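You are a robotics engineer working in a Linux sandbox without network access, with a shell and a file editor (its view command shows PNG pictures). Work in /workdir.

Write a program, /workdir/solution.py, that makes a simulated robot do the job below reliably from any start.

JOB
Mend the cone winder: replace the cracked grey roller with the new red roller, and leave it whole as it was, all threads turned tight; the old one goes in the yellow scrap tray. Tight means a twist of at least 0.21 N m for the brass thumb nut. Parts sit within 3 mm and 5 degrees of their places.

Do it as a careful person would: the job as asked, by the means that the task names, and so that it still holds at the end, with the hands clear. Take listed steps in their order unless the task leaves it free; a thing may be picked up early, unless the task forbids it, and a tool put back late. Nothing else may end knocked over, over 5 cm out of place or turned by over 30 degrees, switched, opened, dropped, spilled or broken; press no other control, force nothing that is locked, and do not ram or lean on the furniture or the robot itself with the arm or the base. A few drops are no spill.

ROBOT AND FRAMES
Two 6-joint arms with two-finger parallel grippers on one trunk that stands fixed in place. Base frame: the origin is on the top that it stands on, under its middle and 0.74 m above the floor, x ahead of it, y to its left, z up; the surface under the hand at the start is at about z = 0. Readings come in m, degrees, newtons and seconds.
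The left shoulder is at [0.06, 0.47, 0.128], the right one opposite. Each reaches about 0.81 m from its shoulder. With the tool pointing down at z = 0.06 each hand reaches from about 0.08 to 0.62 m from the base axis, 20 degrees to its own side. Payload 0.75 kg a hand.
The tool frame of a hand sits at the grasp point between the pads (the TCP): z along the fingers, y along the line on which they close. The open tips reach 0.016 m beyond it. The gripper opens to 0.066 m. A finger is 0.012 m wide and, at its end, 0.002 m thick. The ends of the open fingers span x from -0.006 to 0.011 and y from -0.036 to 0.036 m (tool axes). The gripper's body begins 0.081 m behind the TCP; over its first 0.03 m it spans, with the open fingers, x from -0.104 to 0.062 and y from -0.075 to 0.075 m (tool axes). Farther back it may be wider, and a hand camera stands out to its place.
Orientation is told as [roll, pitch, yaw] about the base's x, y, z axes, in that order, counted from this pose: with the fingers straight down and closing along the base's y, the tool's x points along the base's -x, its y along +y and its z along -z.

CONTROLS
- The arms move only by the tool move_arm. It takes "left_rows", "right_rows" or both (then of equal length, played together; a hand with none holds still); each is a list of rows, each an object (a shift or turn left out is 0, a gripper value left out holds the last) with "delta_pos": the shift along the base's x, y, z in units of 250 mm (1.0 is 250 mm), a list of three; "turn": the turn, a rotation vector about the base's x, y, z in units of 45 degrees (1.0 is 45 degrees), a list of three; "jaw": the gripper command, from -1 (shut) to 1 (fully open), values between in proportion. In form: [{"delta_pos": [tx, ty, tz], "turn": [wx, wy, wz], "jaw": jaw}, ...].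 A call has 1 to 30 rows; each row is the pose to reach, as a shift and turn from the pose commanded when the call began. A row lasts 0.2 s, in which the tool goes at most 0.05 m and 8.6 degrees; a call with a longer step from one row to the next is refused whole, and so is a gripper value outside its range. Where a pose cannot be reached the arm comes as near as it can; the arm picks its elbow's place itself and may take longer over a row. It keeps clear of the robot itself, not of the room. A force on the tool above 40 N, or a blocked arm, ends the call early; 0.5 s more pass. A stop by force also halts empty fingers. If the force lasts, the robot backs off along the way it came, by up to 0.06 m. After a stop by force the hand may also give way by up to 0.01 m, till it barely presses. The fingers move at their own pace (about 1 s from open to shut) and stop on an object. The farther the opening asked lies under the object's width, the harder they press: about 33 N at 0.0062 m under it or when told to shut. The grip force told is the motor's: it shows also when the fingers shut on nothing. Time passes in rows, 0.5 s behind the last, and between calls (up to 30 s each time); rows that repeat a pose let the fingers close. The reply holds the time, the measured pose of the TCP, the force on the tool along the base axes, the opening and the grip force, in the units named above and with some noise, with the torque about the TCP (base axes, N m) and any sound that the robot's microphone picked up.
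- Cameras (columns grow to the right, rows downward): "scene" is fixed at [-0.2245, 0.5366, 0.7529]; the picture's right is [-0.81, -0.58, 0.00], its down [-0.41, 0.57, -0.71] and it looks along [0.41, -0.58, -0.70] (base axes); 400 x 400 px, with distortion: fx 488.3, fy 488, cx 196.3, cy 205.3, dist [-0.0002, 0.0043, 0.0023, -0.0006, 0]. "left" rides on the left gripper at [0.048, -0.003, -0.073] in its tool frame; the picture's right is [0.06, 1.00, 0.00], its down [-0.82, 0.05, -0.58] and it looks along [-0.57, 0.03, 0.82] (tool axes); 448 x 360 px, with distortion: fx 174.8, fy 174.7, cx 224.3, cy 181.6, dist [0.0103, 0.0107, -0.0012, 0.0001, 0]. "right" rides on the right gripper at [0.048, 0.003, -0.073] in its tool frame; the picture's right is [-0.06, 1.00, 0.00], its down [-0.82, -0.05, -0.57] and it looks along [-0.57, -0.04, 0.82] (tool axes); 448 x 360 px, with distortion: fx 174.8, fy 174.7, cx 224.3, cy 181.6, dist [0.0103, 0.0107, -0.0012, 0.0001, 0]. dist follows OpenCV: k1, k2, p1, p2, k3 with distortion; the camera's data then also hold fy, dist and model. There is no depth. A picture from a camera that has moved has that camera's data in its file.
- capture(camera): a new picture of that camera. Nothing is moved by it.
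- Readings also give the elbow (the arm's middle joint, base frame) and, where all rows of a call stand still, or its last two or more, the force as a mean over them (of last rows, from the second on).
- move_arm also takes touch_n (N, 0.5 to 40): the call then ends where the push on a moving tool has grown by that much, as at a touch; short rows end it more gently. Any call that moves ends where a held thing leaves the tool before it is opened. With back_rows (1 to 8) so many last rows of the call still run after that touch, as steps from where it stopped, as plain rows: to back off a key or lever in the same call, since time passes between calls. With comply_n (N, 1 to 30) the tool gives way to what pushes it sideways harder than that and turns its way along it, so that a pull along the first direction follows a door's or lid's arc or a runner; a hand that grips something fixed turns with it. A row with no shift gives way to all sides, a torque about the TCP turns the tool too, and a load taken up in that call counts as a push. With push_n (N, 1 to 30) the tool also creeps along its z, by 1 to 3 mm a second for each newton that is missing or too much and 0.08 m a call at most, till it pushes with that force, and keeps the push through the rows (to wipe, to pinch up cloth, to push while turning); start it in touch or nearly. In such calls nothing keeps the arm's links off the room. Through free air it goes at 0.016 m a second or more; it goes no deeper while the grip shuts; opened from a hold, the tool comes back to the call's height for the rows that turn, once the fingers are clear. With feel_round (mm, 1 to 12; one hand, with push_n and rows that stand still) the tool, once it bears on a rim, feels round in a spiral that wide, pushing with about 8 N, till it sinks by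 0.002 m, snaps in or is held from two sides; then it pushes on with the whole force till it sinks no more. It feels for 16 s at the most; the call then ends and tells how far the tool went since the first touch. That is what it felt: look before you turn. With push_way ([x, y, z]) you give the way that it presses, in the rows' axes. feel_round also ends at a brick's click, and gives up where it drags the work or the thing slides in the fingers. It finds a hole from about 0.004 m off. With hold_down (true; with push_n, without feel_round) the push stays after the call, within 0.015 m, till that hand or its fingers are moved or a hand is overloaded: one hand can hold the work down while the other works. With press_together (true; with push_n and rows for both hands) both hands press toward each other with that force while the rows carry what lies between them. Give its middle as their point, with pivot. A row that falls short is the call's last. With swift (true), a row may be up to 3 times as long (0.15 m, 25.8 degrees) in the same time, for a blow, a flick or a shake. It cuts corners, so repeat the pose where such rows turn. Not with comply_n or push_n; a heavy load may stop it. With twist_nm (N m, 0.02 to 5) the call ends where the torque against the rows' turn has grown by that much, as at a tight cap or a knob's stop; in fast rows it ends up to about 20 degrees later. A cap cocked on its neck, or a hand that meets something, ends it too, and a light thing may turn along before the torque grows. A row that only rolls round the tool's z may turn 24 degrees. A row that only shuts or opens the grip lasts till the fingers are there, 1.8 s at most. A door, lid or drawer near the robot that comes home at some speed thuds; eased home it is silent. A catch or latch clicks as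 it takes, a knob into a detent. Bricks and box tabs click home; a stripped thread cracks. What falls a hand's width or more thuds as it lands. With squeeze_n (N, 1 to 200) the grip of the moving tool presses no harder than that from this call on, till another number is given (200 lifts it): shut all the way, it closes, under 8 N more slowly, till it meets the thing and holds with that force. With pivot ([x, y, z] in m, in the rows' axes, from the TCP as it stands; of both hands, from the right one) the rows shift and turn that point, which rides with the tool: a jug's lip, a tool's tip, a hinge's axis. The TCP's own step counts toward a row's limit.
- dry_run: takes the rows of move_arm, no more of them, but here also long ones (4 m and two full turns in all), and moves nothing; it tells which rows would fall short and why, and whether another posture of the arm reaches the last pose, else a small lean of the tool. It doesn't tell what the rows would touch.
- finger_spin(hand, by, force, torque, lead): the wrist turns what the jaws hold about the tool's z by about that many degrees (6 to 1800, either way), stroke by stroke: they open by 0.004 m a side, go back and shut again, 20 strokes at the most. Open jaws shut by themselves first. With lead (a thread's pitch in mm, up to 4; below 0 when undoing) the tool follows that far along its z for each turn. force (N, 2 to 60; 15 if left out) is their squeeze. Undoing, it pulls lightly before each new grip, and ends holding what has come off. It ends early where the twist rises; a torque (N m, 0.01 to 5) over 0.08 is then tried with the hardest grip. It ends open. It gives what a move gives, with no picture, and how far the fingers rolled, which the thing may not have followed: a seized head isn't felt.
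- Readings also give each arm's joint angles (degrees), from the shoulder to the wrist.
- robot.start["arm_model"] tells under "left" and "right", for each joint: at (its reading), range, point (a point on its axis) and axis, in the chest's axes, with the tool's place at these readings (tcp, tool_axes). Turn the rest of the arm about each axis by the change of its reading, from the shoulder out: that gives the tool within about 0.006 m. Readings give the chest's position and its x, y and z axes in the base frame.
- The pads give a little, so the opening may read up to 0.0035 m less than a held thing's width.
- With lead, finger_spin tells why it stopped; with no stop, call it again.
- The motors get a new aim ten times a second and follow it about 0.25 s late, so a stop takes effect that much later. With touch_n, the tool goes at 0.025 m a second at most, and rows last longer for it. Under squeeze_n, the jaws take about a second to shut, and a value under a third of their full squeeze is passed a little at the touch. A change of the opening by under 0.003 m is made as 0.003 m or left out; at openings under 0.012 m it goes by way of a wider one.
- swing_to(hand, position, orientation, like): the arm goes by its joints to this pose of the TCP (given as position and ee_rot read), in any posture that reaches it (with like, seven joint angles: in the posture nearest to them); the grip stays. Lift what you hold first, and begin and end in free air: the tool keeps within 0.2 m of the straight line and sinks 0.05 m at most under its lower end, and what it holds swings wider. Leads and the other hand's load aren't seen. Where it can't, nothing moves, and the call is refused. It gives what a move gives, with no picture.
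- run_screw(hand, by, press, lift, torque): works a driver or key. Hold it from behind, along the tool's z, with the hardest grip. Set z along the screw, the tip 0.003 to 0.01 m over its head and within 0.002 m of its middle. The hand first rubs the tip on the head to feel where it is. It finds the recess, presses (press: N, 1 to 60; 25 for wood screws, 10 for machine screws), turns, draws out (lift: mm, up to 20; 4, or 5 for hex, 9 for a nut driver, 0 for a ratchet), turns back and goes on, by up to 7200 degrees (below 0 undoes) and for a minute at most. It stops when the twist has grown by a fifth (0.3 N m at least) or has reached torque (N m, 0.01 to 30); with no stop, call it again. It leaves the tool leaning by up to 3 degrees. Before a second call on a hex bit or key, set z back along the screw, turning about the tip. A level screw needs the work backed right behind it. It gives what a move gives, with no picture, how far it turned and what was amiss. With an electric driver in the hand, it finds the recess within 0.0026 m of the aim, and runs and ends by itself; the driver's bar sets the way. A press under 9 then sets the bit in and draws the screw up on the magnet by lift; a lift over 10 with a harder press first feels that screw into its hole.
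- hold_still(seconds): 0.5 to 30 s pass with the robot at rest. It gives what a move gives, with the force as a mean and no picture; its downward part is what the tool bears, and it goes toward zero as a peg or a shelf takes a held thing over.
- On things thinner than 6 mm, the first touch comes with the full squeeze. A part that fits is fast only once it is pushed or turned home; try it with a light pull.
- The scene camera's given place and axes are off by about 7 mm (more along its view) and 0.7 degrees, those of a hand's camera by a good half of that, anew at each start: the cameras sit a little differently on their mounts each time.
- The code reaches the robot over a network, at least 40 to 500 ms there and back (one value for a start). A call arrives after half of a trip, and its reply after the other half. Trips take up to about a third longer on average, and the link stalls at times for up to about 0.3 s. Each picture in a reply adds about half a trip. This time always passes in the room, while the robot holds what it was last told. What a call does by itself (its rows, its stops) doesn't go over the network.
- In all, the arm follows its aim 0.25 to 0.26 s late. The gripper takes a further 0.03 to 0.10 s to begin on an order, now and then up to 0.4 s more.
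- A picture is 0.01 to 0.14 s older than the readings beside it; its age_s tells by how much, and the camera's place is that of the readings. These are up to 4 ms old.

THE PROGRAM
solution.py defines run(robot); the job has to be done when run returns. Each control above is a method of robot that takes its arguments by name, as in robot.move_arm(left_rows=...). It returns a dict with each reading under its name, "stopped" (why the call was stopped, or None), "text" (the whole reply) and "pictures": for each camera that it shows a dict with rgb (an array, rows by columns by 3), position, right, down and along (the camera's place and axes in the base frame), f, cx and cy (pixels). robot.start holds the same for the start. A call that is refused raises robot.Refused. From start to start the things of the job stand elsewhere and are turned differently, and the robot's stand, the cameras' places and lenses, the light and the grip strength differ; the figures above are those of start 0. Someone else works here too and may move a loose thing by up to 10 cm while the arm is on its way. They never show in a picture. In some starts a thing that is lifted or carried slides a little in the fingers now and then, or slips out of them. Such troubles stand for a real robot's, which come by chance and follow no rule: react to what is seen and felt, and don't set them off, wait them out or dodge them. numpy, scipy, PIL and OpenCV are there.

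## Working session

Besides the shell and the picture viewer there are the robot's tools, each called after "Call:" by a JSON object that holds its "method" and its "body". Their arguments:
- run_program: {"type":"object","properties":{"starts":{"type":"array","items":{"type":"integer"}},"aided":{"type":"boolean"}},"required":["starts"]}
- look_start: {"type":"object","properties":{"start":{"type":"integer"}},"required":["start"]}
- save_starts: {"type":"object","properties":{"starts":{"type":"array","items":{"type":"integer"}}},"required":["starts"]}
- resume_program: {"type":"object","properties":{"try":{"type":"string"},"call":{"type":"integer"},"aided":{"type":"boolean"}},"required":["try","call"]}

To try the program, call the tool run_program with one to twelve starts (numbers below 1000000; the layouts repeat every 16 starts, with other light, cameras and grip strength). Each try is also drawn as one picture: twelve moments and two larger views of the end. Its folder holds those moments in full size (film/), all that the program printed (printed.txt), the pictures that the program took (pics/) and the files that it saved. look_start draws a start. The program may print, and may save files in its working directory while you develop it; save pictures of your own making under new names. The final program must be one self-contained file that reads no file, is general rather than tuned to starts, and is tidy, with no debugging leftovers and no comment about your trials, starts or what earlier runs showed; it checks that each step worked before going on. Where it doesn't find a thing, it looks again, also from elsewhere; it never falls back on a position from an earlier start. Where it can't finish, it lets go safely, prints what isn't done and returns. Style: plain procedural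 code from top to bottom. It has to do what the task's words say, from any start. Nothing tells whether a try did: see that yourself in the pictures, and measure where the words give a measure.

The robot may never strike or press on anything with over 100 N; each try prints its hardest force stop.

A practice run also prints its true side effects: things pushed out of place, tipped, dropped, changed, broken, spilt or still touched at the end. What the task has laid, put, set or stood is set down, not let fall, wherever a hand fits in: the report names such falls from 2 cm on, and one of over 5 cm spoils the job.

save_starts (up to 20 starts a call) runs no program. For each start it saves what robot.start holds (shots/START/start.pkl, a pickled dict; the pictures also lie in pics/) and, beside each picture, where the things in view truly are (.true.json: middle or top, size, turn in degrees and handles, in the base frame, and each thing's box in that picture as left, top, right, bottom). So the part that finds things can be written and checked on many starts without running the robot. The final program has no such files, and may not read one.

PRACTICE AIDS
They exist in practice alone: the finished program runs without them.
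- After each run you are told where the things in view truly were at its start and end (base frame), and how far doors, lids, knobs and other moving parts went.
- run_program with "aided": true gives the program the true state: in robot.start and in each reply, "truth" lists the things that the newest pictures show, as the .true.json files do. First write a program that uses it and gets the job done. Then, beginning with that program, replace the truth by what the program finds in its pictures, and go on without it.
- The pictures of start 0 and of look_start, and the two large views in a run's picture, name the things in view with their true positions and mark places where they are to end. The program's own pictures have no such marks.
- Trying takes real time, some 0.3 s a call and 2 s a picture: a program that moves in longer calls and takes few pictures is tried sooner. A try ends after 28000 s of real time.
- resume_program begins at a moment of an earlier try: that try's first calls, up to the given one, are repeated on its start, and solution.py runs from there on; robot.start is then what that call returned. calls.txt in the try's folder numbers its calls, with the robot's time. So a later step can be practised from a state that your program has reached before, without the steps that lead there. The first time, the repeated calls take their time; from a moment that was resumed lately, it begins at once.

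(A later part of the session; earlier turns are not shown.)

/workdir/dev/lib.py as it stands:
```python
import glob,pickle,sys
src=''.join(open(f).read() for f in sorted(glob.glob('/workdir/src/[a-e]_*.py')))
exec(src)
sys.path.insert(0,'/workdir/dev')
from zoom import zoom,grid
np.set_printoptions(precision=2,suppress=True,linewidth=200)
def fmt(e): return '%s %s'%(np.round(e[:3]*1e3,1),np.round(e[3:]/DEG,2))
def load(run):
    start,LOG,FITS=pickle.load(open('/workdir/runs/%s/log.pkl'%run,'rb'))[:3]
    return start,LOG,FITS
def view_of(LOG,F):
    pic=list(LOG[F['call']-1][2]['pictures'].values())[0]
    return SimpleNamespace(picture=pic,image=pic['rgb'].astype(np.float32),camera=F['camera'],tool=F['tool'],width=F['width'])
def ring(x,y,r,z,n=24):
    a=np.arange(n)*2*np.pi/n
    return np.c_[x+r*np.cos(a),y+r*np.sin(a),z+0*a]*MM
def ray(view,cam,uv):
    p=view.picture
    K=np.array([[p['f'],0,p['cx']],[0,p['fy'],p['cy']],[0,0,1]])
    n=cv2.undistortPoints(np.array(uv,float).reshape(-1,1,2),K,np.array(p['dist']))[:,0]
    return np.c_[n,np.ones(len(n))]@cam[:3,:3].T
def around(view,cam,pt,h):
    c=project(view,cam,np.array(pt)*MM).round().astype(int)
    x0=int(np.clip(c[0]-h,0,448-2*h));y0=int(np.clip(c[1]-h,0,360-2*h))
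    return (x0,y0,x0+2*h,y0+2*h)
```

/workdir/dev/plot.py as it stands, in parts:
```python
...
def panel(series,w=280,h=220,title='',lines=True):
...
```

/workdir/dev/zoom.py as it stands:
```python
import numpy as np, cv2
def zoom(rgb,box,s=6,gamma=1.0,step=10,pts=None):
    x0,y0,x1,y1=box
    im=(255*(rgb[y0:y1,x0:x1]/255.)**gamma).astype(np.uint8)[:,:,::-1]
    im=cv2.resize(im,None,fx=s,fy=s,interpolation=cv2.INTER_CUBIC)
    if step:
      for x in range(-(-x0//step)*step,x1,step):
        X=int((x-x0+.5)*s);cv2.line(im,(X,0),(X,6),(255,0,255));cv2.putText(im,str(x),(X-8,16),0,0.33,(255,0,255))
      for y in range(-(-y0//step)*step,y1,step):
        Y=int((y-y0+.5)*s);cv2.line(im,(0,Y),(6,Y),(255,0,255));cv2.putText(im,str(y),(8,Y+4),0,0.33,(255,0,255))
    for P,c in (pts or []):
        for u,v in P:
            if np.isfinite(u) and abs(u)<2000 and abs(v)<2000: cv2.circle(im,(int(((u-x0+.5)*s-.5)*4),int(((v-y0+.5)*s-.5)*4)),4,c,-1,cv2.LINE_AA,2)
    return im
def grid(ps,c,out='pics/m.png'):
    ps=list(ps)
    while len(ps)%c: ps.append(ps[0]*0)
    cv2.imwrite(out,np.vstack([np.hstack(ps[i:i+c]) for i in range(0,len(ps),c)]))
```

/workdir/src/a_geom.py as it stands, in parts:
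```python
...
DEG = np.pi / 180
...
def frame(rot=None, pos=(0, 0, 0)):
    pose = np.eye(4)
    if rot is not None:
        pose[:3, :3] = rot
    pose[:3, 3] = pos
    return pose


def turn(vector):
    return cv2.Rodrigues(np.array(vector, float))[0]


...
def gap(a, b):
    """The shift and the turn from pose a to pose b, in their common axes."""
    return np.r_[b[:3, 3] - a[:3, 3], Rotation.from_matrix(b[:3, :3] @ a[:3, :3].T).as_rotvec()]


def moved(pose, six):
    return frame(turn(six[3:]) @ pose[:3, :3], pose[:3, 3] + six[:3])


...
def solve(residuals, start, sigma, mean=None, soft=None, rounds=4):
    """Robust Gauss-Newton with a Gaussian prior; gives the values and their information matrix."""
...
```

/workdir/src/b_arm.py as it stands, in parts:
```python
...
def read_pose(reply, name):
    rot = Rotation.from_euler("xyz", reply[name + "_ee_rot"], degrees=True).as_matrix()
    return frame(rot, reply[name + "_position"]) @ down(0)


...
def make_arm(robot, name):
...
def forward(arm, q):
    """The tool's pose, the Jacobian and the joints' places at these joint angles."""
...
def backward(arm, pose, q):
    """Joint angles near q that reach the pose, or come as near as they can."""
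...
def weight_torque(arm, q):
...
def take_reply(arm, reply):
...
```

```bash
cd /workdir && cut -c1-200 runs/010_start8/printed.txt | head -24; cut -c1-200 runs/010_start13/printed.txt | head -14; grep -E '^[0-9]+ \[' runs/010_start8/printed.txt | awk '{print $1,$(NF-2),$(NF-1)}' | tr '\n' ';'
```

```text
fingers [-7.8  7.   0.5] [-0.21  0.01  0.01] cal [-5.6  7.7  0.6] [-0.05 -0.15  0.1 ] [ 0.   -0.95  0.31 -0.71 -2.87  0.96  0.    0.04  0.03  0.35  0.14  0.  ] [179.23 -22.5 ] -93.0060099518112 [6.51 
[-0.1 -1.7 -2.5] [-1.96  0.72  0.17] w 39.9 gf 0.1 F [ 0.4 -0.5 -5.9] T [ 0.37 -0.02 -0.05]
shut [ 0.7 -1.9 -1.8] [ -2.09  -0.92 -49.4 ] w 27.0 gf 33.3 F [4.1 7.5 0. ] T [-0.3   0.21 -0.02]
turn [-0.2 -0.6 -1.2] [-1.77  1.35 50.04] w 26.8 gf 33.3 F [-1.2 -3.1 -2.2] T [-0.08 -0.25  0.  ]
0 [([0.166, 0.006, 0.052], -93.0, 0), ([0.117, -0.019, 0.055], -93.0, 0), ([0.211, -0.024, 0.056], 8.0, 0)]
shut [-1.5 -2.   5.5] [ -3.33  -0.86 -49.57] w 26.0 gf 12.5 F [-2.7 -6.1  1.3] T [-0.28 -0.03 -0.05]
turn [-1.3 -1.7  5.7] [-2.56  2.47 49.74] w 25.5 gf 14.6 F [ -5.3 -13.3  -0.1] T [ 0.3  -0.17 -0.06]
1 [([0.166, 0.006, 0.052], -93.0, 0), ([0.117, -0.019, 0.055], -93.0, 0), ([0.211, -0.024, 0.056], 112.0, 0)]
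shut [-2.5 -0.7  7.4] [ -3.61  -0.5  -49.59] w 25.5 gf 12.7 F [ -5.7 -10.8  -0.2] T [ 0.29 -0.24 -0.02]
turn [-2.2 -2.3  6.4] [-3.07  2.59 50.06] w 25.5 gf 12.6 F [-2.7 -2.1  7.5] T [-0.52  0.11  0.  ]
2 [([0.166, 0.006, 0.052], -93.0, 0), ([0.117, -0.019, 0.055], -93.0, 0), ([0.211, -0.024, 0.056], -156.0, 0)]
shut [-2.3 -0.6  8.1] [ -3.89  -0.82 -49.51] w 25.5 gf 12.9 F [ -8.  -17.   -0.1] T [ 0.26 -0.19  0.02]
turn [-2.1 -2.3  6.9] [-3.57  2.72 50.09] w 25.5 gf 12.5 F [-5.  -8.4  4. ] T [-0.15  0.02 -0.06]
3 [([0.166, 0.006, 0.052], -93.0, 0), ([0.117, -0.019, 0.055], -93.0, 0), ([0.211, -0.024, 0.057], -67.0, 0)]
shut [-2.5 -0.7  7.5] [ -4.25  -1.3  -49.63] w 25.5 gf 13.1 F [ -4.5 -10.4  -0.5] T [ 0.31 -0.25  0.01]
turn [-1.9 -2.   7.1] [-3.96  2.67 49.81] w 25.5 gf 12.4 F [ -5.3 -13.1   1.2] T [-0.05  0.04 -0.1 ]
4 [([0.166, 0.006, 0.052], -93.0, 0), ([0.117, -0.019, 0.055], -93.0, 0), ([0.211, -0.024, 0.057], 24.0, 0)]
shut [-2.4 -0.3  7.5] [ -4.76  -1.62 -49.57] w 25.5 gf 12.7 F [-1.2 -0.4  7.2] T [-0.41  0.23 -0.04]
turn [-2.4 -2.   6.5] [-4.51  2.89 50.04] w 25.5 gf 12.9 F [ -5.2 -11.3   1.4] T [-0.08 -0.11 -0.1 ]
5 [([0.166, 0.006, 0.052], -93.0, 0), ([0.117, -0.019, 0.055], -93.0, 0), ([0.211, -0.024, 0.057], 114.0, 0)]
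shut [-1.6 -1.5  6.2] [ -4.94  -1.99 -49.48] w 25.8 gf 15.3 F [ -6.7 -13.7  -0.1] T [ 0.33 -0.29  0.06]
turn [-1.6 -1.5  6.3] [-4.89  2.51 50.07] w 25.5 gf 15.3 F [ -5.8 -16.1   1.1] T [ 0.22 -0.29  0.02]
6 [([0.166, 0.006, 0.052], -93.0, 0), ([0.117, -0.019, 0.055], -93.0, 0), ([0.211, -0.024, 0.057], -153.0, 0)]
shut [-3.   0.2  7.3] [ -5.13  -2.12 -49.49] w 25.6 gf 12.5 F [ -8.4 -17.    0.3] T [ 0.27 -0.3   0.01]
fingers [-2.9  2.2 -1.7] [-0.09  0.37  0.07] cal [ 0.4  2.2 -1.9] [-0.01  0.36  0.06] [-0.   -0.47  0.31 -3.02  0.7   0.73  0.    0.02  0.03  0.16  0.36 -0.  ] [ 185.28 -154.54] -90.06231167109426 [9.
[-0.  -0.   0.8] [-0.88  0.72  0.22] w 39.1 gf 0.1 F [-0.6 -3.7 -7.4] T [ 0.37 -0.16 -0.07]
shut [-0.4  0.5  1.2] [ -1.35  -0.29 -49.73] w 26.9 gf 32.7 F [-0.7 -0.8 -2. ] T [0.13 0.03 0.  ]
turn [-0.5 -1.2  1.7] [-0.77  1.24 50.  ] w 26.9 gf 32.9 F [ -5.5 -10.3  -2.7] T [ 0.2  -0.37 -0.06]
0 [([0.184, -0.122, 0.052], -89.0, 0), ([0.137, -0.15, 0.055], -89.0, 0), ([0.231, -0.148, 0.056], 13.0, 0)]
shut [-0.2  0.5  3.4] [ -1.58  -0.54 -49.46] w 25.8 gf 12.9 F [-1.3 -1.9 -0.3] T [ 0.18 -0.04 -0.06]
turn [ 0.  -0.5  4.2] [-1.1   1.19 49.97] w 25.5 gf 15.4 F [-3.1 -9.6  0. ] T [ 0.4  -0.04 -0.16]
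1 [([0.184, -0.122, 0.052], -89.0, 0), ([0.137, -0.15, 0.055], -89.0, 0), ([0.231, -0.148, 0.056], 115.0, 0)]
shut [-1.3  1.9  7.2] [ -1.93  -0.63 -49.5 ] w 25.5 gf 12.5 F [-3.  -4.6  2. ] T [ 0.05  0.19 -0.02]
turn [-0.6 -1.4  6.5] [-1.38  1.74 49.92] w 25.5 gf 13.0 F [-5.  -9.6  2.3] T [-0.27 -0.03 -0.05]
2 [([0.184, -0.122, 0.052], -89.0, 0), ([0.137, -0.15, 0.055], -89.0, 0), ([0.231, -0.148, 0.056], -153.0, 0)]
shut [-0.8  1.4  7.9] [ -2.15  -0.08 -49.6 ] w 25.5 gf 13.0 F [ -7.1 -11.7   0.8] T [ 0.4  -0.09 -0.07]
turn [-0.3 -1.1  7.2] [-1.35  2.12 50.29] w 25.2 gf 16.0 F [ -6.4 -13.5   0.5] T [ 0.31 -0.1  -0.15]
3 [([0.184, -0.122, 0.052], -89.0, 0), ([0.137, -0.15, 0.055], -89.0, 0), ([0.231, -0.148, 0.057], -63.0, 0)]
0 0.056], 8.0,;1 0.056], 112.0,;2 0.056], -156.0,;3 0.057], -67.0,;4 0.057], 24.0,;5 0.057], 114.0,;6 0.057], -153.0,;7 0.058], -66.0,;8 0.058], 24.0,;9 0.058], 116.0,;10 0.058], -156.0,;11 0.059], -66.0,;12 0.059], 26.0,;13 0.059], 114.0,;14 0.059], -154.0,;15 0.06], -65.0,;16 0.06], 24.0,;17 0.06], 115.0,;18 0.06], -155.0,;19 0.061], -64.0,;20 0.061], 25.0,;21 0.061], 116.0,;22 0.061], -154.0,;23 0.061], -63.0,;
```

```bash
cd /workdir && cat > /tmp/a.py <<'E'
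exec(open('/workdir/dev/lib.py').read())
for run in ['010_start8','010_start13']:
    s,LOG,F=load(run)
    a=make_arm(SimpleNamespace(start=s),'right')
    cmd=None
    for i,(n,k,r) in enumerate(LOG):
        if n=='move_arm' and 'right_rows' in k:
            q0=a.q;take_reply(a,r)
            row=k['right_rows'][-1]
            if 62<i<100:
                step=np.r_[np.array(row.get('delta_pos',[0,0,0]))*.25,np.array(row.get('turn',[0,0,0]))*45*DEG]
                J=forward(a,a.q)[1]
                print(i+1,len(k['right_rows']),fmt(step),'dq cmd',np.linalg.solve(J,step)/DEG,'dq',(a.q-q0)/DEG,'F',r['right_contact_force'],r['right_gripper_width'])
E
python3 /tmp/a.py
```

```text
64 1 [0. 0. 0.] [0. 0. 0.] dq cmd [ 0. -0. -0.  0.  0. -0.] dq [-0.01 -0.04  0.02  0.12  0.18 -0.11] F [-3.5, -11.0, -5.6] 0.0659
65 3 [-0.  0.  0.] [ 0.99  1.21 21.94] dq cmd [  0.12   0.03  -0.06  -0.27   0.06 -21.89] dq [ -0.16   0.15  -0.16   0.02   0.05 -22.03] F [-6.3, -21.0, -7.3] 0.0659
66 21 [ 26.   -1.6 -31.9] [ -3.48  -3.73 -74.36] dq cmd [-3.45  2.25  2.56  0.77 -4.76 70.91] dq [-2.95  1.76  2.75 -0.09 -4.63 70.99] F [-1.0, -2.5, 4.4] 0.0399
67 21 [ 23.6  -3.2 -23.9] [ -3.02  -4.46 -73.94] dq cmd [-2.79  2.12  1.19 -0.13 -3.16 71.32] dq [-2.46  1.72  1.57 -0.8  -3.54 71.54] F [0.4, 1.1, 6.0] 0.0399
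68 4 [ -1.8  -0.9 -32.1] [-0.25 -0.09  0.02] dq cmd [ 0.24  1.65  3.62 -0.14 -5.07  0.18] dq [ 0.02  1.36  3.89 -0.03 -5.38  0.25] F [1.9, 4.3, 5.6] 0.0399
70 13 [ -0.4  -0.8 -25.4] [-0.2  -0.09  0.31] dq cmd [ 0.09  1.68  2.32 -0.17 -3.84 -0.19] dq [ 0.19  1.4   2.64 -0.41 -3.44  0.05] F [1.9, 5.4, 6.7] 0.0399
71 6 [ 3.1  5.2 15.1] [ 1.   -0.17 -0.19] dq cmd [-0.22 -0.54 -2.18  0.19  1.72 -0.08] dq [-0.12  0.13 -1.1   0.02  0.87 -0.11] F [-7.0, -14.3, -3.9] 0.0399
72 3 [-2.4  1.1  4.3] [-0.01  0.18 -0.03] dq cmd [ 0.24 -0.2  -0.52  0.2   0.78  0.21] dq [ 0.06  0.09 -0.28  0.04  0.73  0.04] F [-3.7, -11.9, -5.7] 0.0399
73 3 [1.9 0.8 3.8] [ 0.36  0.04 -0.04] dq cmd [-0.24 -0.19 -0.45  0.15  0.32 -0.25] dq [ 0.03 -0.07 -0.59  0.03  0.57  0.02] F [-5.2, -12.5, -5.5] 0.0399
74 3 [-1.  -2.7 -3.2] [-0.28  0.23 -0.05] dq cmd [-0.06 -0.11  0.86  0.13 -0.4  -0.05] dq [ 0.01 -0.02  0.11 -0.03 -0.3   0.03] F [5.7, 16.1, 1.7] 0.0399
75 3 [-0.5 -1.3  0.9] [-0.21  0.24 -0.04] dq cmd [-0.07 -0.14  0.08  0.15  0.34 -0.07] dq [-0.07 -0.06  0.09  0.34  0.29  0.02] F [1.1, 2.6, -0.8] 0.0399
76 3 [1.1 1.3 0.7] [ 0.49 -0.3   0.13] dq cmd [-0.02 -0.13  0.04 -0.12 -0.47 -0.12] dq [-0.02  0.06 -0.08  0.06 -0.17 -0.04] F [3.6, 12.2, 0.7] 0.0399
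77 3 [0.7 0.  0.9] [ 0.12 -0.21  0.14] dq cmd [-0.   -0.14  0.03 -0.17 -0.08 -0.09] dq [-0.03 -0.06  0.11 -0.03 -0.27  0.08] F [5.0, 14.6, 0.8] 0.0399
78 3 [-1.9 -0.9  0.7] [-0.3  -0.03  0.46] dq cmd [ 0.25 -0.13  0.11 -0.15  0.3  -0.16] dq [-0.   -0.04  0.21 -0.2   0.31 -0.36] F [0.4, -0.5, -5.9] 0.0399
79 7 [-0.  0.  0.] [ -1.7   -2.97 -49.94] dq cmd [-0.48  0.43 -0.69  1.15  0.88 49.29] dq [ 0.23 -0.05 -0.03 -0.76  0.2  50.03] F [2.0, -0.2, -3.9] 0.0399
80 1 [0. 0. 0.] [0. 0. 0.] dq cmd [ 0. -0. -0.  0.  0. -0.] dq [-0.01  0.03 -0.08 -0.05 -0.04  0.01] F [4.1, 7.5, 0.0] 0.027
81 13 [ 0.1  0.  -0. ] [ 2.23  6.22 99.99] dq cmd [  0.98   0.58  -0.94  -2.37   1.2  -98.66] dq [ -0.08   0.16  -0.39   0.58   0.27 -99.71] F [-1.2, -3.1, -2.2] 0.0268
82 1 [0. 0. 0.] [0. 0. 0.] dq cmd [ 0. -0. -0.  0.  0. -0.] dq [-0.03 -0.02 -0.01  0.27  0.56 -0.6 ] F [-3.7, -7.8, -3.9] 0.0357
83 13 [-0.1 -0.   0. ] [ -3.75  -6.91 -99.93] dq cmd [-1.01  0.79 -1.26  2.4   1.61 98.73] dq [  0.13   0.02  -1.27  -0.74   1.43 100.33] F [-4.4, -10.6, -1.3] 0.0357
85 1 [0. 0. 0.] [0. 0. 0.] dq cmd [ 0. -0. -0.  0.  0. -0.] dq [ 0.15  0.04 -0.1   0.07  0.5   0.25] F [-2.7, -6.1, 1.3] 0.026
86 13 [ 0.1  0.  -0. ] [ 3.28  8.22 99.61] dq cmd [  0.99   0.68  -1.09  -2.35   1.37 -98.56] dq [ -0.26   0.17  -0.33   0.64   0.32 -99.76] F [-5.3, -13.3, -0.1] 0.0255
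87 1 [0. 0. 0.] [0. 0. 0.] dq cmd [ 0. -0. -0.  0.  0. -0.] dq [ 0.02  0.01 -0.01 -0.07  0.13 -0.07] F [-2.1, -4.7, -1.8] 0.0365
88 13 [-0.1 -0.   0. ] [ -4.13  -8.47 -99.8 ] dq cmd [-0.68  0.18 -0.27  1.61  0.36 99.27] dq [ 0.    0.06 -0.4  -0.24  0.07 99.41] F [-4.5, -14.2, -1.9] 0.0365
90 1 [0. 0. 0.] [0. 0. 0.] dq cmd [ 0. -0. -0.  0.  0. -0.] dq [ 0.24  0.   -0.04  0.06  0.26  0.34] F [-5.7, -10.8, -0.2] 0.0255
91 13 [ 0.1  0.  -0. ] [ 4.02  8.41 99.81] dq cmd [  1.13  -0.12   0.17  -2.67  -0.22 -98.64] dq [ -0.09   0.02   0.19  -0.03   0.14 -99.76] F [-2.7, -2.1, 7.5] 0.0255
92 1 [0. 0. 0.] [0. 0. 0.] dq cmd [ 0. -0. -0.  0.  0. -0.] dq [-0.03  0.01 -0.03  0.02  0.11 -0.14] F [-2.3, -5.0, -2.1] 0.0355
93 13 [-0.1 -0.   0. ] [ -4.18  -8.84 -99.76] dq cmd [-0.82  0.7  -1.12  1.92  1.42 99.09] dq [-0.04  0.16 -0.57 -0.52  0.14 99.68] F [-6.2, -18.9, -2.0] 0.0355
95 1 [0. 0. 0.] [0. 0. 0.] dq cmd [ 0. -0. -0.  0.  0. -0.] dq [ 0.26  0.01 -0.04  0.24  0.15  0.31] F [-8.0, -17.0, -0.1] 0.0255
96 13 [ 0.1  0.  -0. ] [ 3.71  9.07 99.76] dq cmd [  1.22  -0.07   0.1   -2.88  -0.12 -98.54] dq [ -0.09   0.1    0.09   0.01   0.3  -99.73] F [-5.0, -8.4, 4.0] 0.0255
97 1 [0. 0. 0.] [0. 0. 0.] dq cmd [ 0. -0. -0.  0.  0. -0.] dq [-0.01 -0.04  0.04 -0.01 -0.   -0.11] F [-1.3, -5.1, -1.4] 0.0355
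98 13 [-0.1 -0.   0. ] [ -3.93  -9.72 -99.69] dq cmd [-0.76  0.75 -1.2   1.79  1.51 99.18] dq [  0.07   0.22  -0.45  -0.55  -0.03 100.06] F [-5.7, -18.0, -2.4] 0.0355
100 1 [0. 0. 0.] [0. 0. 0.] dq cmd [ 0. -0. -0.  0.  0. -0.] dq [ 0.23 -0.02  0.    0.14  0.19  0.21] F [-4.5, -10.4, -0.5] 0.0255
65 1 [0. 0. 0.] [0. 0. 0.] dq cmd [ 0. -0. -0.  0.  0. -0.] dq [-0.06 -0.01  0.06  0.23 -0.06 -0.22] F [0.1, -0.9, 3.3] 0.066
66 3 [-0. -0.  0.] [ 1.44 -0.9  21.93] dq cmd [  0.06  -0.    -0.    -0.11  -0.01 -21.91] dq [  0.02  -0.01   0.03  -0.02  -0.02 -21.72] F [-1.4, -0.7, 0.4] 0.066
67 21 [ 25.7  -1.9 -27.2] [ -4.54   2.33 -74.39] dq cmd [-3.73  3.51  1.08 -0.15 -3.69 70.6 ] dq [-3.3   2.59  1.79 -0.9  -4.22 70.21] F [-1.8, -3.4, 1.2] 0.0391
68 21 [ 23.5  -1.5 -24.1] [ -3.6    1.8  -74.43] dq cmd [-3.21  3.71  0.09 -0.22 -3.   71.24] dq [-2.96  3.17  0.72 -0.78 -3.71 71.93] F [-0.1, 1.8, 5.1] 0.0391
69 4 [ -0.5  -0.8 -31.3] [ 0.05  0.17 -0.02] dq cmd [-0.09  2.41  3.4   0.33 -5.76 -0.48] dq [-0.02  2.05  3.62  0.17 -5.76 -0.15] F [0.2, 1.8, 5.9] 0.0391
71 18 [  0.6  -0.2 -25.3] [-0.02  0.18 -0.08] dq cmd [-0.17  2.47  2.11  0.32 -4.46 -0.47] dq [-0.07  2.39  2.    0.38 -4.37 -0.35] F [0.1, 1.5, 6.9] 0.0391
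72 3 [ 3.   3.1 11.1] [ 0.82 -0.55  0.11] dq cmd [-0.12 -0.91 -1.16 -0.14  1.1  -0.12] dq [-0.15  0.03 -0.54 -0.3   0.95  0.02] F [-2.7, -3.4, -2.5] 0.0391
73 3 [-3.8 -2.2 -2.9] [-0.33  0.35  0.29] dq cmd [ 0.28 -0.07  0.75  0.18 -0.21 -0.11] dq [ 0.01 -0.02  0.22  0.05 -0.06 -0.32] F [5.8, 8.0, 1.8] 0.0391
74 3 [1.9 5.1 4.7] [ 0.94 -0.36 -0.25] dq cmd [ 0.04 -0.12 -0.85  0.16 -0.04  0.21] dq [ 0.03 -0.01 -0.28  0.32 -0.01 -0.1 ] F [-2.4, -4.8, -4.6] 0.0391
75 3 [-0.7 -5.4 -3.6] [-0.73  0.31 -0.44] dq cmd [-0.27 -0.06  0.88 -0.08 -0.04  0.21] dq [ 0.02 -0.02  0.41  0.04 -0.04  0.28] F [5.8, 10.7, 0.7] 0.0391
76 3 [3.2 4.4 4.6] [ 0.84 -0.6   0.25] dq cmd [-0.04 -0.12 -0.84 -0.14 -0.05 -0.23] dq [-0.02 -0.   -0.01 -0.34 -0.27  0.15] F [1.2, 0.3, -3.1] 0.0391
77 3 [-2.   0.5  1.2] [-0.08  0.18  0.32] dq cmd [ 0.26 -0.1  -0.12  0.12  0.39 -0.11] dq [-0.08 -0.02 -0.04  0.31 -0.   -0.23] F [-1.7, -2.5, -6.3] 0.0391
78 3 [-0.1  0.   0.9] [-0.04 -0.07 -0.05] dq cmd [ 0.05 -0.09 -0.07 -0.1   0.16  0.16] dq [ 0.04 -0.06 -0.03 -0.05 -0.05  0.06] F [-0.1, -1.0, -7.9] 0.0391
79 3 [-0.2 -0.4  0.5] [-0.08 -0.03  0.29] dq cmd [ 0.03 -0.08  0.   -0.08  0.14 -0.21] dq [-0.06 -0.05 -0.39  0.11  0.86 -0.39] F [-0.6, -3.7, -7.4] 0.0391
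80 7 [-0.1 -0.1 -0. ] [ -1.75   2.16 -49.92] dq cmd [-0.74  0.27 -0.34  1.51  0.57 48.52] dq [ 0.42 -0.02 -0.06 -0.67  0.01 50.2 ] F [2.9, 4.0, -2.9] 0.0391
81 1 [0. 0. 0.] [0. 0. 0.] dq cmd [ 0. -0. -0.  0.  0. -0.] dq [-0.02  0.04 -0.06  0.04  0.09  0.46] F [-0.7, -0.8, -2.0] 0.0269
82 13 [0.  0.2 0. ] [ 2.97 -3.82 99.92] dq cmd [  1.76   0.25  -0.46  -3.7    0.53 -96.48] dq [  -0.3    -0.11    0.04    0.38    0.46 -100.22] F [-5.5, -10.3, -2.7] 0.0269
83 1 [0. 0. 0.] [0. 0. 0.] dq cmd [ 0. -0. -0.  0.  0. -0.] dq [ 0.11  0.04 -0.08 -0.13 -0.03 -0.03] F [-1.1, -4.3, -3.2] 0.0367
84 13 [-0.  -0.2 -0. ] [ -3.42   3.31 -99.9 ] dq cmd [-1.19  0.37 -0.45  2.39  0.76 97.69] dq [ 0.25  0.02 -0.35 -0.48  0.11 99.84] F [0.0, -0.4, -3.2] 0.0367
86 1 [0. 0. 0.] [0. 0. 0.] dq cmd [ 0. -0. -0.  0.  0. -0.] dq [ 0.06 -0.02  0.   -0.06  0.13  0.39] F [-1.3, -1.9, -0.3] 0.0258
87 13 [0.  0.2 0. ] [  3.12  -2.68 100.16] dq cmd [  1.32   0.24  -0.41  -2.78   0.49 -97.6 ] dq [ -0.29  -0.03  -0.12   0.35   0.48 -99.89] F [-3.1, -9.6, 0.0] 0.0255
88 1 [0. 0. 0.] [0. 0. 0.] dq cmd [ 0. -0. -0.  0.  0. -0.] dq [ 0.06 -0.03  0.02 -0.03 -0.08 -0.23] F [-3.3, -7.7, -1.6] 0.0354
89 13 [-0.  -0.2 -0. ] [  -3.68    2.22 -100.15] dq cmd [-0.86  0.62 -0.81  1.69  1.27 98.61] dq [  0.42   0.02  -0.63  -0.76   0.51 100.45] F [-1.6, -1.6, 0.7] 0.0354
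91 1 [0. 0. 0.] [0. 0. 0.] dq cmd [ 0. -0. -0.  0.  0. -0.] dq [ 0.11  0.03 -0.05  0.33  0.22  0.06] F [-3.0, -4.6, 2.0] 0.0255
92 13 [0.  0.2 0. ] [ 3.43 -1.85 99.92] dq cmd [  1.4    0.44  -0.69  -2.91   0.9  -97.27] dq [  -0.63   -0.05    0.22    0.56    0.4  -100.32] F [-5.0, -9.6, 2.3] 0.0255
93 1 [0. 0. 0.] [0. 0. 0.] dq cmd [ 0. -0. -0.  0.  0. -0.] dq [-0.01  0.08 -0.1   0.02 -0.37 -0.43] F [-4.2, -7.5, 0.1] 0.0364
94 13 [-0.  -0.2 -0. ] [ -4.     2.18 -99.9 ] dq cmd [-0.8   0.1  -0.09  1.59  0.19 98.47] dq [  0.16   0.02  -0.32  -0.17  -0.01 100.09] F [-3.6, -7.7, -0.6] 0.0364
96 1 [0. 0. 0.] [0. 0. 0.] dq cmd [ 0. -0. -0.  0.  0. -0.] dq [ 0.09 -0.02 -0.01  0.16  0.39  0.12] F [-7.1, -11.7, 0.8] 0.0255
97 13 [0.  0.2 0. ] [  4.44  -1.89 100.03] dq cmd [  1.41   0.16  -0.31  -2.91   0.32 -97.44] dq [  -0.4     0.08    0.06    0.25    0.48 -100.42] F [-6.4, -13.5, 0.5] 0.0252
98 1 [0. 0. 0.] [0. 0. 0.] dq cmd [ 0. -0. -0.  0.  0. -0.] dq [ 0.08 -0.05 -0.03 -0.06 -0.22  0.1 ] F [-4.3, -9.5, 0.3] 0.0364
99 13 [-0.  -0.2 -0. ] [ -4.62   1.67 -99.88] dq cmd [-0.53  0.33 -0.43  1.01  0.68 99.02] dq [  0.27   0.02  -0.03  -0.42  -0.55 100.17] F [-0.4, -2.6, 1.4] 0.0364
```

```bash
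cd /workdir && cat > /tmp/a.py <<'E'
exec(open('/workdir/dev/lib.py').read())
from plot import panel,grid as pgrid
import plot,inspect
print(inspect.getsource(plot))
for run in ['010_start8']:
    s,LOG,F=load(run)
    a=make_arm(SimpleNamespace(start=s),'right')
    cmd=read_pose(s,'right');qc=a.q.copy()
    for i,(n,k,r) in enumerate(LOG):
        if n=='move_arm' and 'right_rows' in k:
            take_reply(a,r)
            row=k['right_rows'][-1]
            step=np.r_[np.array(row.get('delta_pos',[0,0,0]))*.25,np.array(row.get('turn',[0,0,0]))*45*DEG]
            cmd=moved(cmd,step);qc=backward(a,cmd,a.q)
            J=forward(a,a.q)[1]
            tau=J.T@np.r_[r['right_contact_force'],r['right_ft_torque']]
            if i<100: print(i+1,len(k['right_rows']),'e',(qc-a.q)/DEG,'tau',-tau, 'g',weight_torque(a,a.q)[1:3])
E
python3 /tmp/a.py
```

```text
import numpy as np, cv2
COL=[(200,0,0),(0,0,220),(0,150,0),(0,140,220),(160,0,160),(120,120,0)]
def panel(series,w=280,h=220,title='',lines=True):
    im=np.full((h,w,3),255,np.uint8)
    X=np.concatenate([s[0] for s in series]);Y=np.concatenate([s[1] for s in series])
    x0,x1,y0,y1=X.min(),X.max()+1e-9,Y.min(),Y.max()+1e-9
    f=lambda x,y:(int(40+(x-x0)/(x1-x0)*(w-50)),int(h-20-(y-y0)/(y1-y0)*(h-40)))
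    if y0<0<y1: cv2.line(im,f(x0,0),f(x1,0),(200,200,200))
    if x0<0<x1: cv2.line(im,f(0,y0),f(0,y1),(200,200,200))
    for k,(x,y) in enumerate(series):
        P=[f(a,b) for a,b in zip(x,y)]
        for p in P: cv2.circle(im,p,2,COL[k%6],-1)
        if lines: cv2.polylines(im,[np.array(P)],False,COL[k%6],1,cv2.LINE_AA)
    T=lambda s,p:cv2.putText(im,s,p,0,0.35,(0,0,0),1,cv2.LINE_AA)
    T('%.2f'%y1,(0,24));T('%.2f'%y0,(0,h-20));T('%.2f'%x0,(35,h-5));T('%.2f'%x1,(w-40,h-5));T(title,(60,12))
    return im
def grid(ps,c,out='pics/m.png'):
    while len(ps)%c: ps.append(ps[0]*0+255)
    cv2.imwrite(out,np.vstack([np.hstack(ps[i:i+c]) for i in range(0,len(ps),c)]))

2 11 e [ 0.37 -0.87  1.2  -0.01 -0.75  0.17] tau [0.36 0.32 4.58 0.26 2.45 0.01] g [4.08 3.96]
3 25 e [ 0.8   0.23  0.59 -1.29 -1.12  0.15] tau [-0.02 -1.14 -4.31 -0.14 -2.17 -0.06] g [5.45 3.84]
5 6 e [ 0.75  0.49  0.04 -1.23 -0.98  0.79] tau [ 0.45 -1.36 -5.56  0.06 -3.27  0.02] g [6.37 3.82]
7 6 e [ 0.33 -1.05  0.96 -1.02 -1.66  0.73] tau [-0.07  0.16  5.23  0.03  3.18  0.01] g [5.65 3.69]
9 5 e [ 0.41  0.85  0.75 -1.1  -1.62  1.11] tau [-0.33  2.24  2.41 -0.08  0.14  0.01] g [5.56 3.44]
11 7 e [ 0.42 -0.93 -0.23 -0.97 -1.13  0.59] tau [-0.1  -3.17 -3.05 -0.11  0.09 -0.  ] g [5.29 3.86]
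12 11 e [ 0.31 -0.06  0.52 -1.06 -1.79  0.28] tau [-0.25 -2.01 -6.28  0.09 -3.05 -0.01] g [5.94 3.89]
14 22 e [ 0.23  1.01 -0.92 -0.54 -0.    0.37] tau [-0.1  -1.33 -4.56 -0.02 -3.12  0.02] g [7.23 3.92]
16 14 e [-0.14  0.69 -0.74  0.45  0.13 -0.14] tau [ 0.76 -3.27 -7.38  0.43 -4.68 -0.01] g [8.11 3.92]
18 10 e [-0.66 -1.03  0.14  1.26 -0.27 -0.7 ] tau [ 1.13  1.43  6.52 -0.26  4.32  0.05] g [7.47 3.94]
20 24 e [ 0.43 -0.94  0.47 -0.83 -0.56 -0.02] tau [ 0.07  0.89  5.76  0.07  3.63 -0.02] g [5.97 4.04]
22 10 e [ 0.65  0.59 -0.29 -1.11 -0.62  0.14] tau [-0.2  -2.4  -6.66  0.12 -3.98 -0.02] g [7.48 3.94]
24 5 e [ 0.58  0.49  0.8  -1.14 -1.34  0.75] tau [ 0.01  2.78  2.59 -0.1   0.35  0.04] g [7.58 3.87]
25 13 e [ 0.32  0.63  0.29 -0.97 -1.11  0.73] tau [-0.11  1.64  0.4  -0.14 -0.79  0.  ] g [7.58 3.82]
26 3 e [ 0.34 -0.19 -0.32 -0.95 -0.92  0.31] tau [-0.34 -2.96 -5.32  0.03 -2.35  0.04] g [7.58 3.83]
27 3 e [ 0.63 -0.74 -0.25 -1.18 -0.84  0.37] tau [ 0.01 -3.12 -3.47 -0.05 -0.91 -0.04] g [7.59 3.84]
28 1 e [ 0.49 -0.74 -0.24 -1.   -0.72  0.4 ] tau [ 0.13  0.54 -0.07  0.02 -0.08  0.03] g [7.59 3.84]
29 23 e [ 0.31 -1.31 -0.45 -1.02 -0.75  0.55] tau [ 0.49 -3.73 -3.69  0.14 -0.74  0.  ] g [7.55 3.91]
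30 5 e [ 0.44 -1.8  -0.26 -1.02 -0.48  0.27] tau [ 0.02 -4.45 -3.45  0.   -0.18  0.06] g [7.57 3.93]
31 28 e [ 0.75  0.77  0.2  -0.92 -1.42  1.01] tau [-0.15 -1.23 -4.74 -0.16 -2.34  0.02] g [3.35 3.93]
32 9 e [ 1.22  2.1   0.58 -1.39 -1.47  1.85] tau [-0.34  2.95  4.05 -0.31  0.41  0.01] g [3.72 3.39]
33 18 e [ 1.33  4.32  1.25 -1.06 -1.82  1.45] tau [ 0.29  9.13  7.79  0.18 -0.7  -0.06] g [3.74 3.35]
34 1 e [ 1.26  1.8   0.43 -1.08 -1.72  1.67] tau [0.2  1.55 1.96 0.2  0.02 0.03] g [3.86 3.18]
35 9 e [ 0.94 -0.94  0.52 -0.92 -1.3   0.91] tau [ 0.08 -2.37 -2.7   0.07  0.41 -0.01] g [3.49 3.89]
36 26 e [ 0.46  0.58 -0.14 -0.96 -1.04  0.38] tau [ 0.45 -1.98 -6.24  0.29 -3.36 -0.05] g [6.89 3.9 ]
37 20 e [-0.02  1.25 -1.31  0.12  0.56 -0.09] tau [ 0.15 -2.07 -6.35  0.03 -3.63 -0.  ] g [7.22 3.91]
38 20 e [-0.43  0.46 -0.21  1.06 -0.82 -0.36] tau [ 0.08 -1.18 -4.75 -0.01 -3.29  0.02] g [7.56 3.92]
40 1 e [-0.46  0.39 -0.07  1.14 -0.96 -0.39] tau [-0.17 -0.61 -2.09 -0.18 -1.12 -0.01] g [7.57 3.92]
41 3 e [-0.48  0.46 -0.27  1.03 -0.7  -1.01] tau [-0.23 -2.24 -6.39 -0.08 -3.82 -0.02] g [7.59 3.92]
43 1 e [-0.48  0.48 -0.31  1.08 -0.58 -0.71] tau [ 0.14 -0.73 -3.6  -0.05 -2.69  0.05] g [7.59 3.92]
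44 3 e [-0.45  0.7  -0.64  0.75  0.07 -0.81] tau [-0.31 -0.09 -1.47 -0.18 -0.94 -0.02] g [7.6  3.92]
46 1 e [-0.44  0.71 -0.65  0.77 -0.02 -0.7 ] tau [-0.25  0.01 -1.42 -0.26 -1.21  0.01] g [7.6  3.92]
47 3 e [-0.16  0.87 -0.89  0.22  0.19 -0.27] tau [-0.35 -1.35 -4.3  -0.13 -2.55 -0.02] g [7.6  3.92]
49 1 e [-0.16  0.85 -0.84  0.22  0.16 -0.18] tau [-0.56 -1.11 -3.5  -0.32 -2.26  0.01] g [7.6  3.92]
50 3 e [-0.02  0.87 -0.88 -0.19  0.39 -0.59] tau [-0.15 -0.38 -2.53 -0.16 -1.74 -0.05] g [7.61 3.92]
52 1 e [-0.    0.84 -0.85 -0.21  0.29  0.02] tau [-0.68 -0.52 -2.53 -0.17 -1.57  0.02] g [7.61 3.92]
53 3 e [ 0.18  0.79 -0.77 -0.71  0.09 -0.05] tau [-0.37 -0.75 -2.37 -0.04 -1.3  -0.01] g [7.6  3.92]
55 1 e [ 0.17  0.79 -0.79 -0.7   0.1   0.14] tau [ 0.2   0.7   1.07 -0.04  0.33  0.02] g [7.6  3.92]
56 3 e [ 0.32  0.52 -0.3  -1.   -0.72  0.02] tau [-0.82 -2.1  -6.52 -0.28 -3.98 -0.01] g [7.61 3.91]
58 1 e [ 0.32  0.49 -0.25 -1.   -0.74  0.13] tau [-0.    0.29 -1.46 -0.13 -1.63 -0.02] g [7.61 3.91]
59 3 e [ 0.34  0.17  0.18 -1.18 -0.92  0.24] tau [-0.52  0.6  -0.83 -0.13 -0.93 -0.  ] g [7.62 3.92]
61 1 e [ 0.34  0.19  0.15 -1.17 -0.91  0.43] tau [-0.2  -0.41 -2.31  0.04 -1.42 -0.01] g [7.61 3.92]
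62 3 e [ 0.35 -0.2   0.73 -1.18 -1.67  0.07] tau [ 0.05 -0.09 -1.61  0.08 -1.11 -0.01] g [7.62 3.92]
64 1 e [ 0.36 -0.16  0.71 -1.31 -1.85  0.18] tau [-0.3  -1.74 -3.7  -0.15 -1.84 -0.  ] g [7.61 3.91]
65 3 e [ 0.39 -0.63  1.36 -1.01 -2.49  0.08] tau [-0.38 -2.11 -6.39 -0.13 -3.86 -0.01] g [7.63 3.91]
66 21 e [ 0.28  0.75 -0.2  -1.1  -0.57  0.5 ] tau [-0.12  1.81  0.35 -0.21 -0.85  0.02] g [7.77 3.89]
67 21 e [-0.34  1.14 -0.56  0.19  0.02 -0.05] tau [-0.04  2.48  1.64 -0.12 -0.19  0.04] g [7.89 3.85]
68 4 e [-0.12  1.24 -0.57  0.08  0.26 -0.14] tau [ 0.15  2.52  2.56 -0.03  0.55 -0.01] g [7.93 3.77]
70 13 e [-0.22  1.42 -0.78  0.33 -0.15 -0.42] tau [ 0.02  3.14  3.14 -0.16  0.66 -0.04] g [7.96 3.68]
71 6 e [-0.32  0.73 -1.82  0.5   0.68 -0.37] tau [-0.79 -2.6  -5.5  -0.14 -2.84  0.02] g [8.  3.7]
72 3 e [-0.15  0.46 -2.08  0.66  0.74 -0.19] tau [ 0.23 -3.07 -4.82  0.23 -1.99  0.06] g [8.  3.7]
73 3 e [-0.41  0.36 -1.96  0.77  0.5  -0.45] tau [-0.3  -3.02 -5.07 -0.   -2.23  0.03] g [8.01 3.71]
74 3 e [-0.48  0.25 -1.18  0.93  0.4  -0.53] tau [-0.13  1.46  5.08  0.06  2.99  0.03] g [8.01 3.71]
75 3 e [-0.47  0.18 -1.2   0.74  0.46 -0.61] tau [ 0.05 -0.12  0.69  0.11  0.65  0.01] g [8.   3.71]
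76 3 e [-0.48 -0.01 -1.08  0.56  0.16 -0.71] tau [-0.36  0.74  3.54 -0.26  2.14 -0.01] g [8.01 3.71]
77 3 e [-0.45 -0.09 -1.16  0.42  0.35 -0.89] tau [-0.12  0.95  4.37 -0.2   2.68 -0.03] g [8.01 3.71]
78 3 e [-0.21 -0.19 -1.26  0.47  0.35 -0.7 ] tau [ 0.31 -2.41 -1.32 -0.    0.39 -0.04] g [7.99 3.7 ]
79 7 e [-0.39 -0.43 -0.75  1.13 -0.46 -0.62] tau [ 0.89 -1.54 -0.65  0.36  0.42  0.01] g [7.99 3.71]
80 1 e [-0.38 -0.47 -0.67  1.19 -0.42 -0.63] tau [ 0.6   0.17  2.13  0.15  1.33 -0.01] g [8.   3.71]
81 13 e [ 0.13  0.31 -1.81 -0.44  1.24 -0.45] tau [-0.03 -1.22 -1.55  0.24 -0.61 -0.02] g [8.01 3.71]
82 1 e [ 0.15  0.33 -1.8  -0.71  0.68  0.15] tau [-0.35 -1.97 -3.19 -0.05 -1.27 -0.02] g [8.01 3.71]
83 13 e [-0.46  0.39 -0.64  1.19 -0.6  -0.66] tau [-0.22 -1.18 -3.58 -0.17 -2.21  0.01] g [8.03 3.73]
85 1 e [-0.61  0.34 -0.54  1.12 -1.1  -0.91] tau [-0.16 -0.01 -1.81  0.02 -1.6  -0.06] g [8.03 3.73]
86 13 e [ 0.12  0.98 -1.51 -0.66  0.2  -0.45] tau [-0.14 -0.47 -3.76 -0.02 -2.5  -0.06] g [8.05 3.73]
87 1 e [ 0.1   0.97 -1.5  -0.59  0.07 -0.38] tau [-0.19 -0.77 -1.59 -0.07 -0.63  0.03] g [8.05 3.72]
88 13 e [-0.45  0.62 -0.63  0.96 -0.56 -0.35] tau [ 0.27 -1.36 -4.41  0.14 -2.61  0.04] g [8.06 3.74]
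90 1 e [-0.69  0.62 -0.59  0.9  -0.83 -0.69] tau [-0.77 -0.37 -3.12 -0.2  -2.04 -0.03] g [8.06 3.73]
91 13 e [-0.02  0.87 -1.21 -0.49 -0.43 -0.31] tau [-0.85  2.8   0.63 -0.29 -1.28 -0.01] g [8.05 3.72]
92 1 e [ 0.02  0.85 -1.18 -0.51 -0.55 -0.17] tau [-0.18 -0.89 -1.74 -0.15 -0.67 -0.02] g [8.05 3.72]
93 13 e [-0.43  0.65 -0.53  1.18 -0.78 -0.31] tau [ 0.28 -1.69 -5.86  0.24 -3.63  0.05] g [8.08 3.74]
95 1 e [-0.69  0.64 -0.49  0.94 -0.93 -0.62] tau [-0.83 -0.7  -4.98 -0.24 -3.4   0.01] g [8.08 3.74]
96 13 e [ 0.02  0.83 -1.04 -0.55 -0.66 -0.25] tau [-0.79  1.21 -1.81 -0.35 -2.15 -0.06] g [8.08 3.72]
97 1 e [ 0.03  0.86 -1.08 -0.54 -0.65 -0.14] tau [ 0.24 -0.56 -1.48  0.08 -0.64  0.  ] g [8.07 3.72]
98 13 e [-0.5   0.69 -0.7   1.11 -0.54 -0.6 ] tau [ 0.42 -1.86 -5.7   0.05 -3.44 -0.01] g [8.1  3.73]
100 1 e [-0.73  0.71 -0.7   0.98 -0.73 -0.8 ] tau [-0.34 -0.44 -2.93 -0.02 -1.85 -0.01] g [8.1  3.73]
```

```bash
cd /workdir && cat > /tmp/a.py <<'E'
exec(open('/workdir/dev/lib.py').read())
from plot import panel,grid as pgrid
from scipy.optimize import least_squares
ps=[]
for run in ['010_start8','010_start13','008_start0']:
    s,LOG,F=load(run)
    a=make_arm(SimpleNamespace(start=s),'right')
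    R=np.eye(3);P=np.zeros(3);rec=[]
    for i,(n,k,r) in enumerate(LOG):
        if n=='move_arm' and 'right_rows' in k:
            take_reply(a,r)
            row=k['right_rows'][-1]
            P=P+np.array(row.get('delta_pos',[0,0,0]))*.25;R=turn(np.array(row.get('turn',[0,0,0]))*45*DEG)@R
            pose,J,_=forward(a,a.q)
            tau=-np.r_[(J[:3].T@r['right_contact_force'])[:3],(J[3:].T@r['right_ft_torque'])[3:]]
            rec.append((i,P,R,pose,np.linalg.inv(J),tau,weight_torque(a,a.q),len(k['right_rows']),r['right_grasp_force']))
    p0=read_pose(s,'right')
    def E(x):
        c0=moved(p0,x[:6])
        return np.array([Ji@gap(pose,frame(R@c0[:3,:3],P+c0[:3,3])) for i,P,R,pose,Ji,tau,g,n,gf in rec])/DEG
    tau=np.array([r[5] for r in rec]);g=np.array([r[6] for r in rec])
    def res(x): return (E(x)-tau*x[6:12]-g*x[12:18]).ravel()
    o=least_squares(lambda x:np.r_[res(x),x[12:18]*0.3],np.zeros(18),loss='soft_l1',f_scale=0.3)
    x=o.x;print(run,fmt(x[:6]),x[6:12],x[12:18],'start rot',s['right_ee_rot'],'rms',res(x).reshape(-1,6).std(0))
    e=E(x);r=res(x).reshape(-1,6);I=np.array([r[0] for r in rec])
    ps+=[panel([(I,e[:,j]),(I,r[:,j])],title='%s j%d'%(run,j),w=270) for j in range(6)]
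    ps+=[panel([(tau[:,j],e[:,j])],title='tau-e j%d'%j,lines=False,w=270) for j in range(6)]
pgrid(ps,6)
E
python3 /tmp/a.py
```

```text
010_start8 [-1.7 -1.7  8.9] [ 0.92 -0.65 -0.06] [0.12 0.02 0.05 0.16 0.25 5.9 ] [-0.   -0.08 -0.05 -0.63  2.52  0.01] start rot [-0.6, 0.4, 0.1] rms [0.13 0.53 0.25 0.13 0.29 0.25]
010_start13 [-0.2 -1.2  4.2] [ 0.23 -0.7  -0.08] [0.18 0.08 0.08 0.32 0.22 3.69] [ 0.   -0.11 -0.09 -0.57  2.06 -0.  ] start rot [-0.1, 0.3, 0.3] rms [0.13 0.44 0.19 0.13 0.23 0.25]
008_start0 [-0.7 -1.5  8.3] [ 0.93 -0.59 -0.08] [0.19 0.18 0.08 0.75 0.37 2.33] [-0.   -0.15 -0.07 -0.54 -0.55  0.  ] start rot [-0.6, 0.4, 0.1] rms [0.12 0.88 0.29 0.13 0.23 0.17]
```

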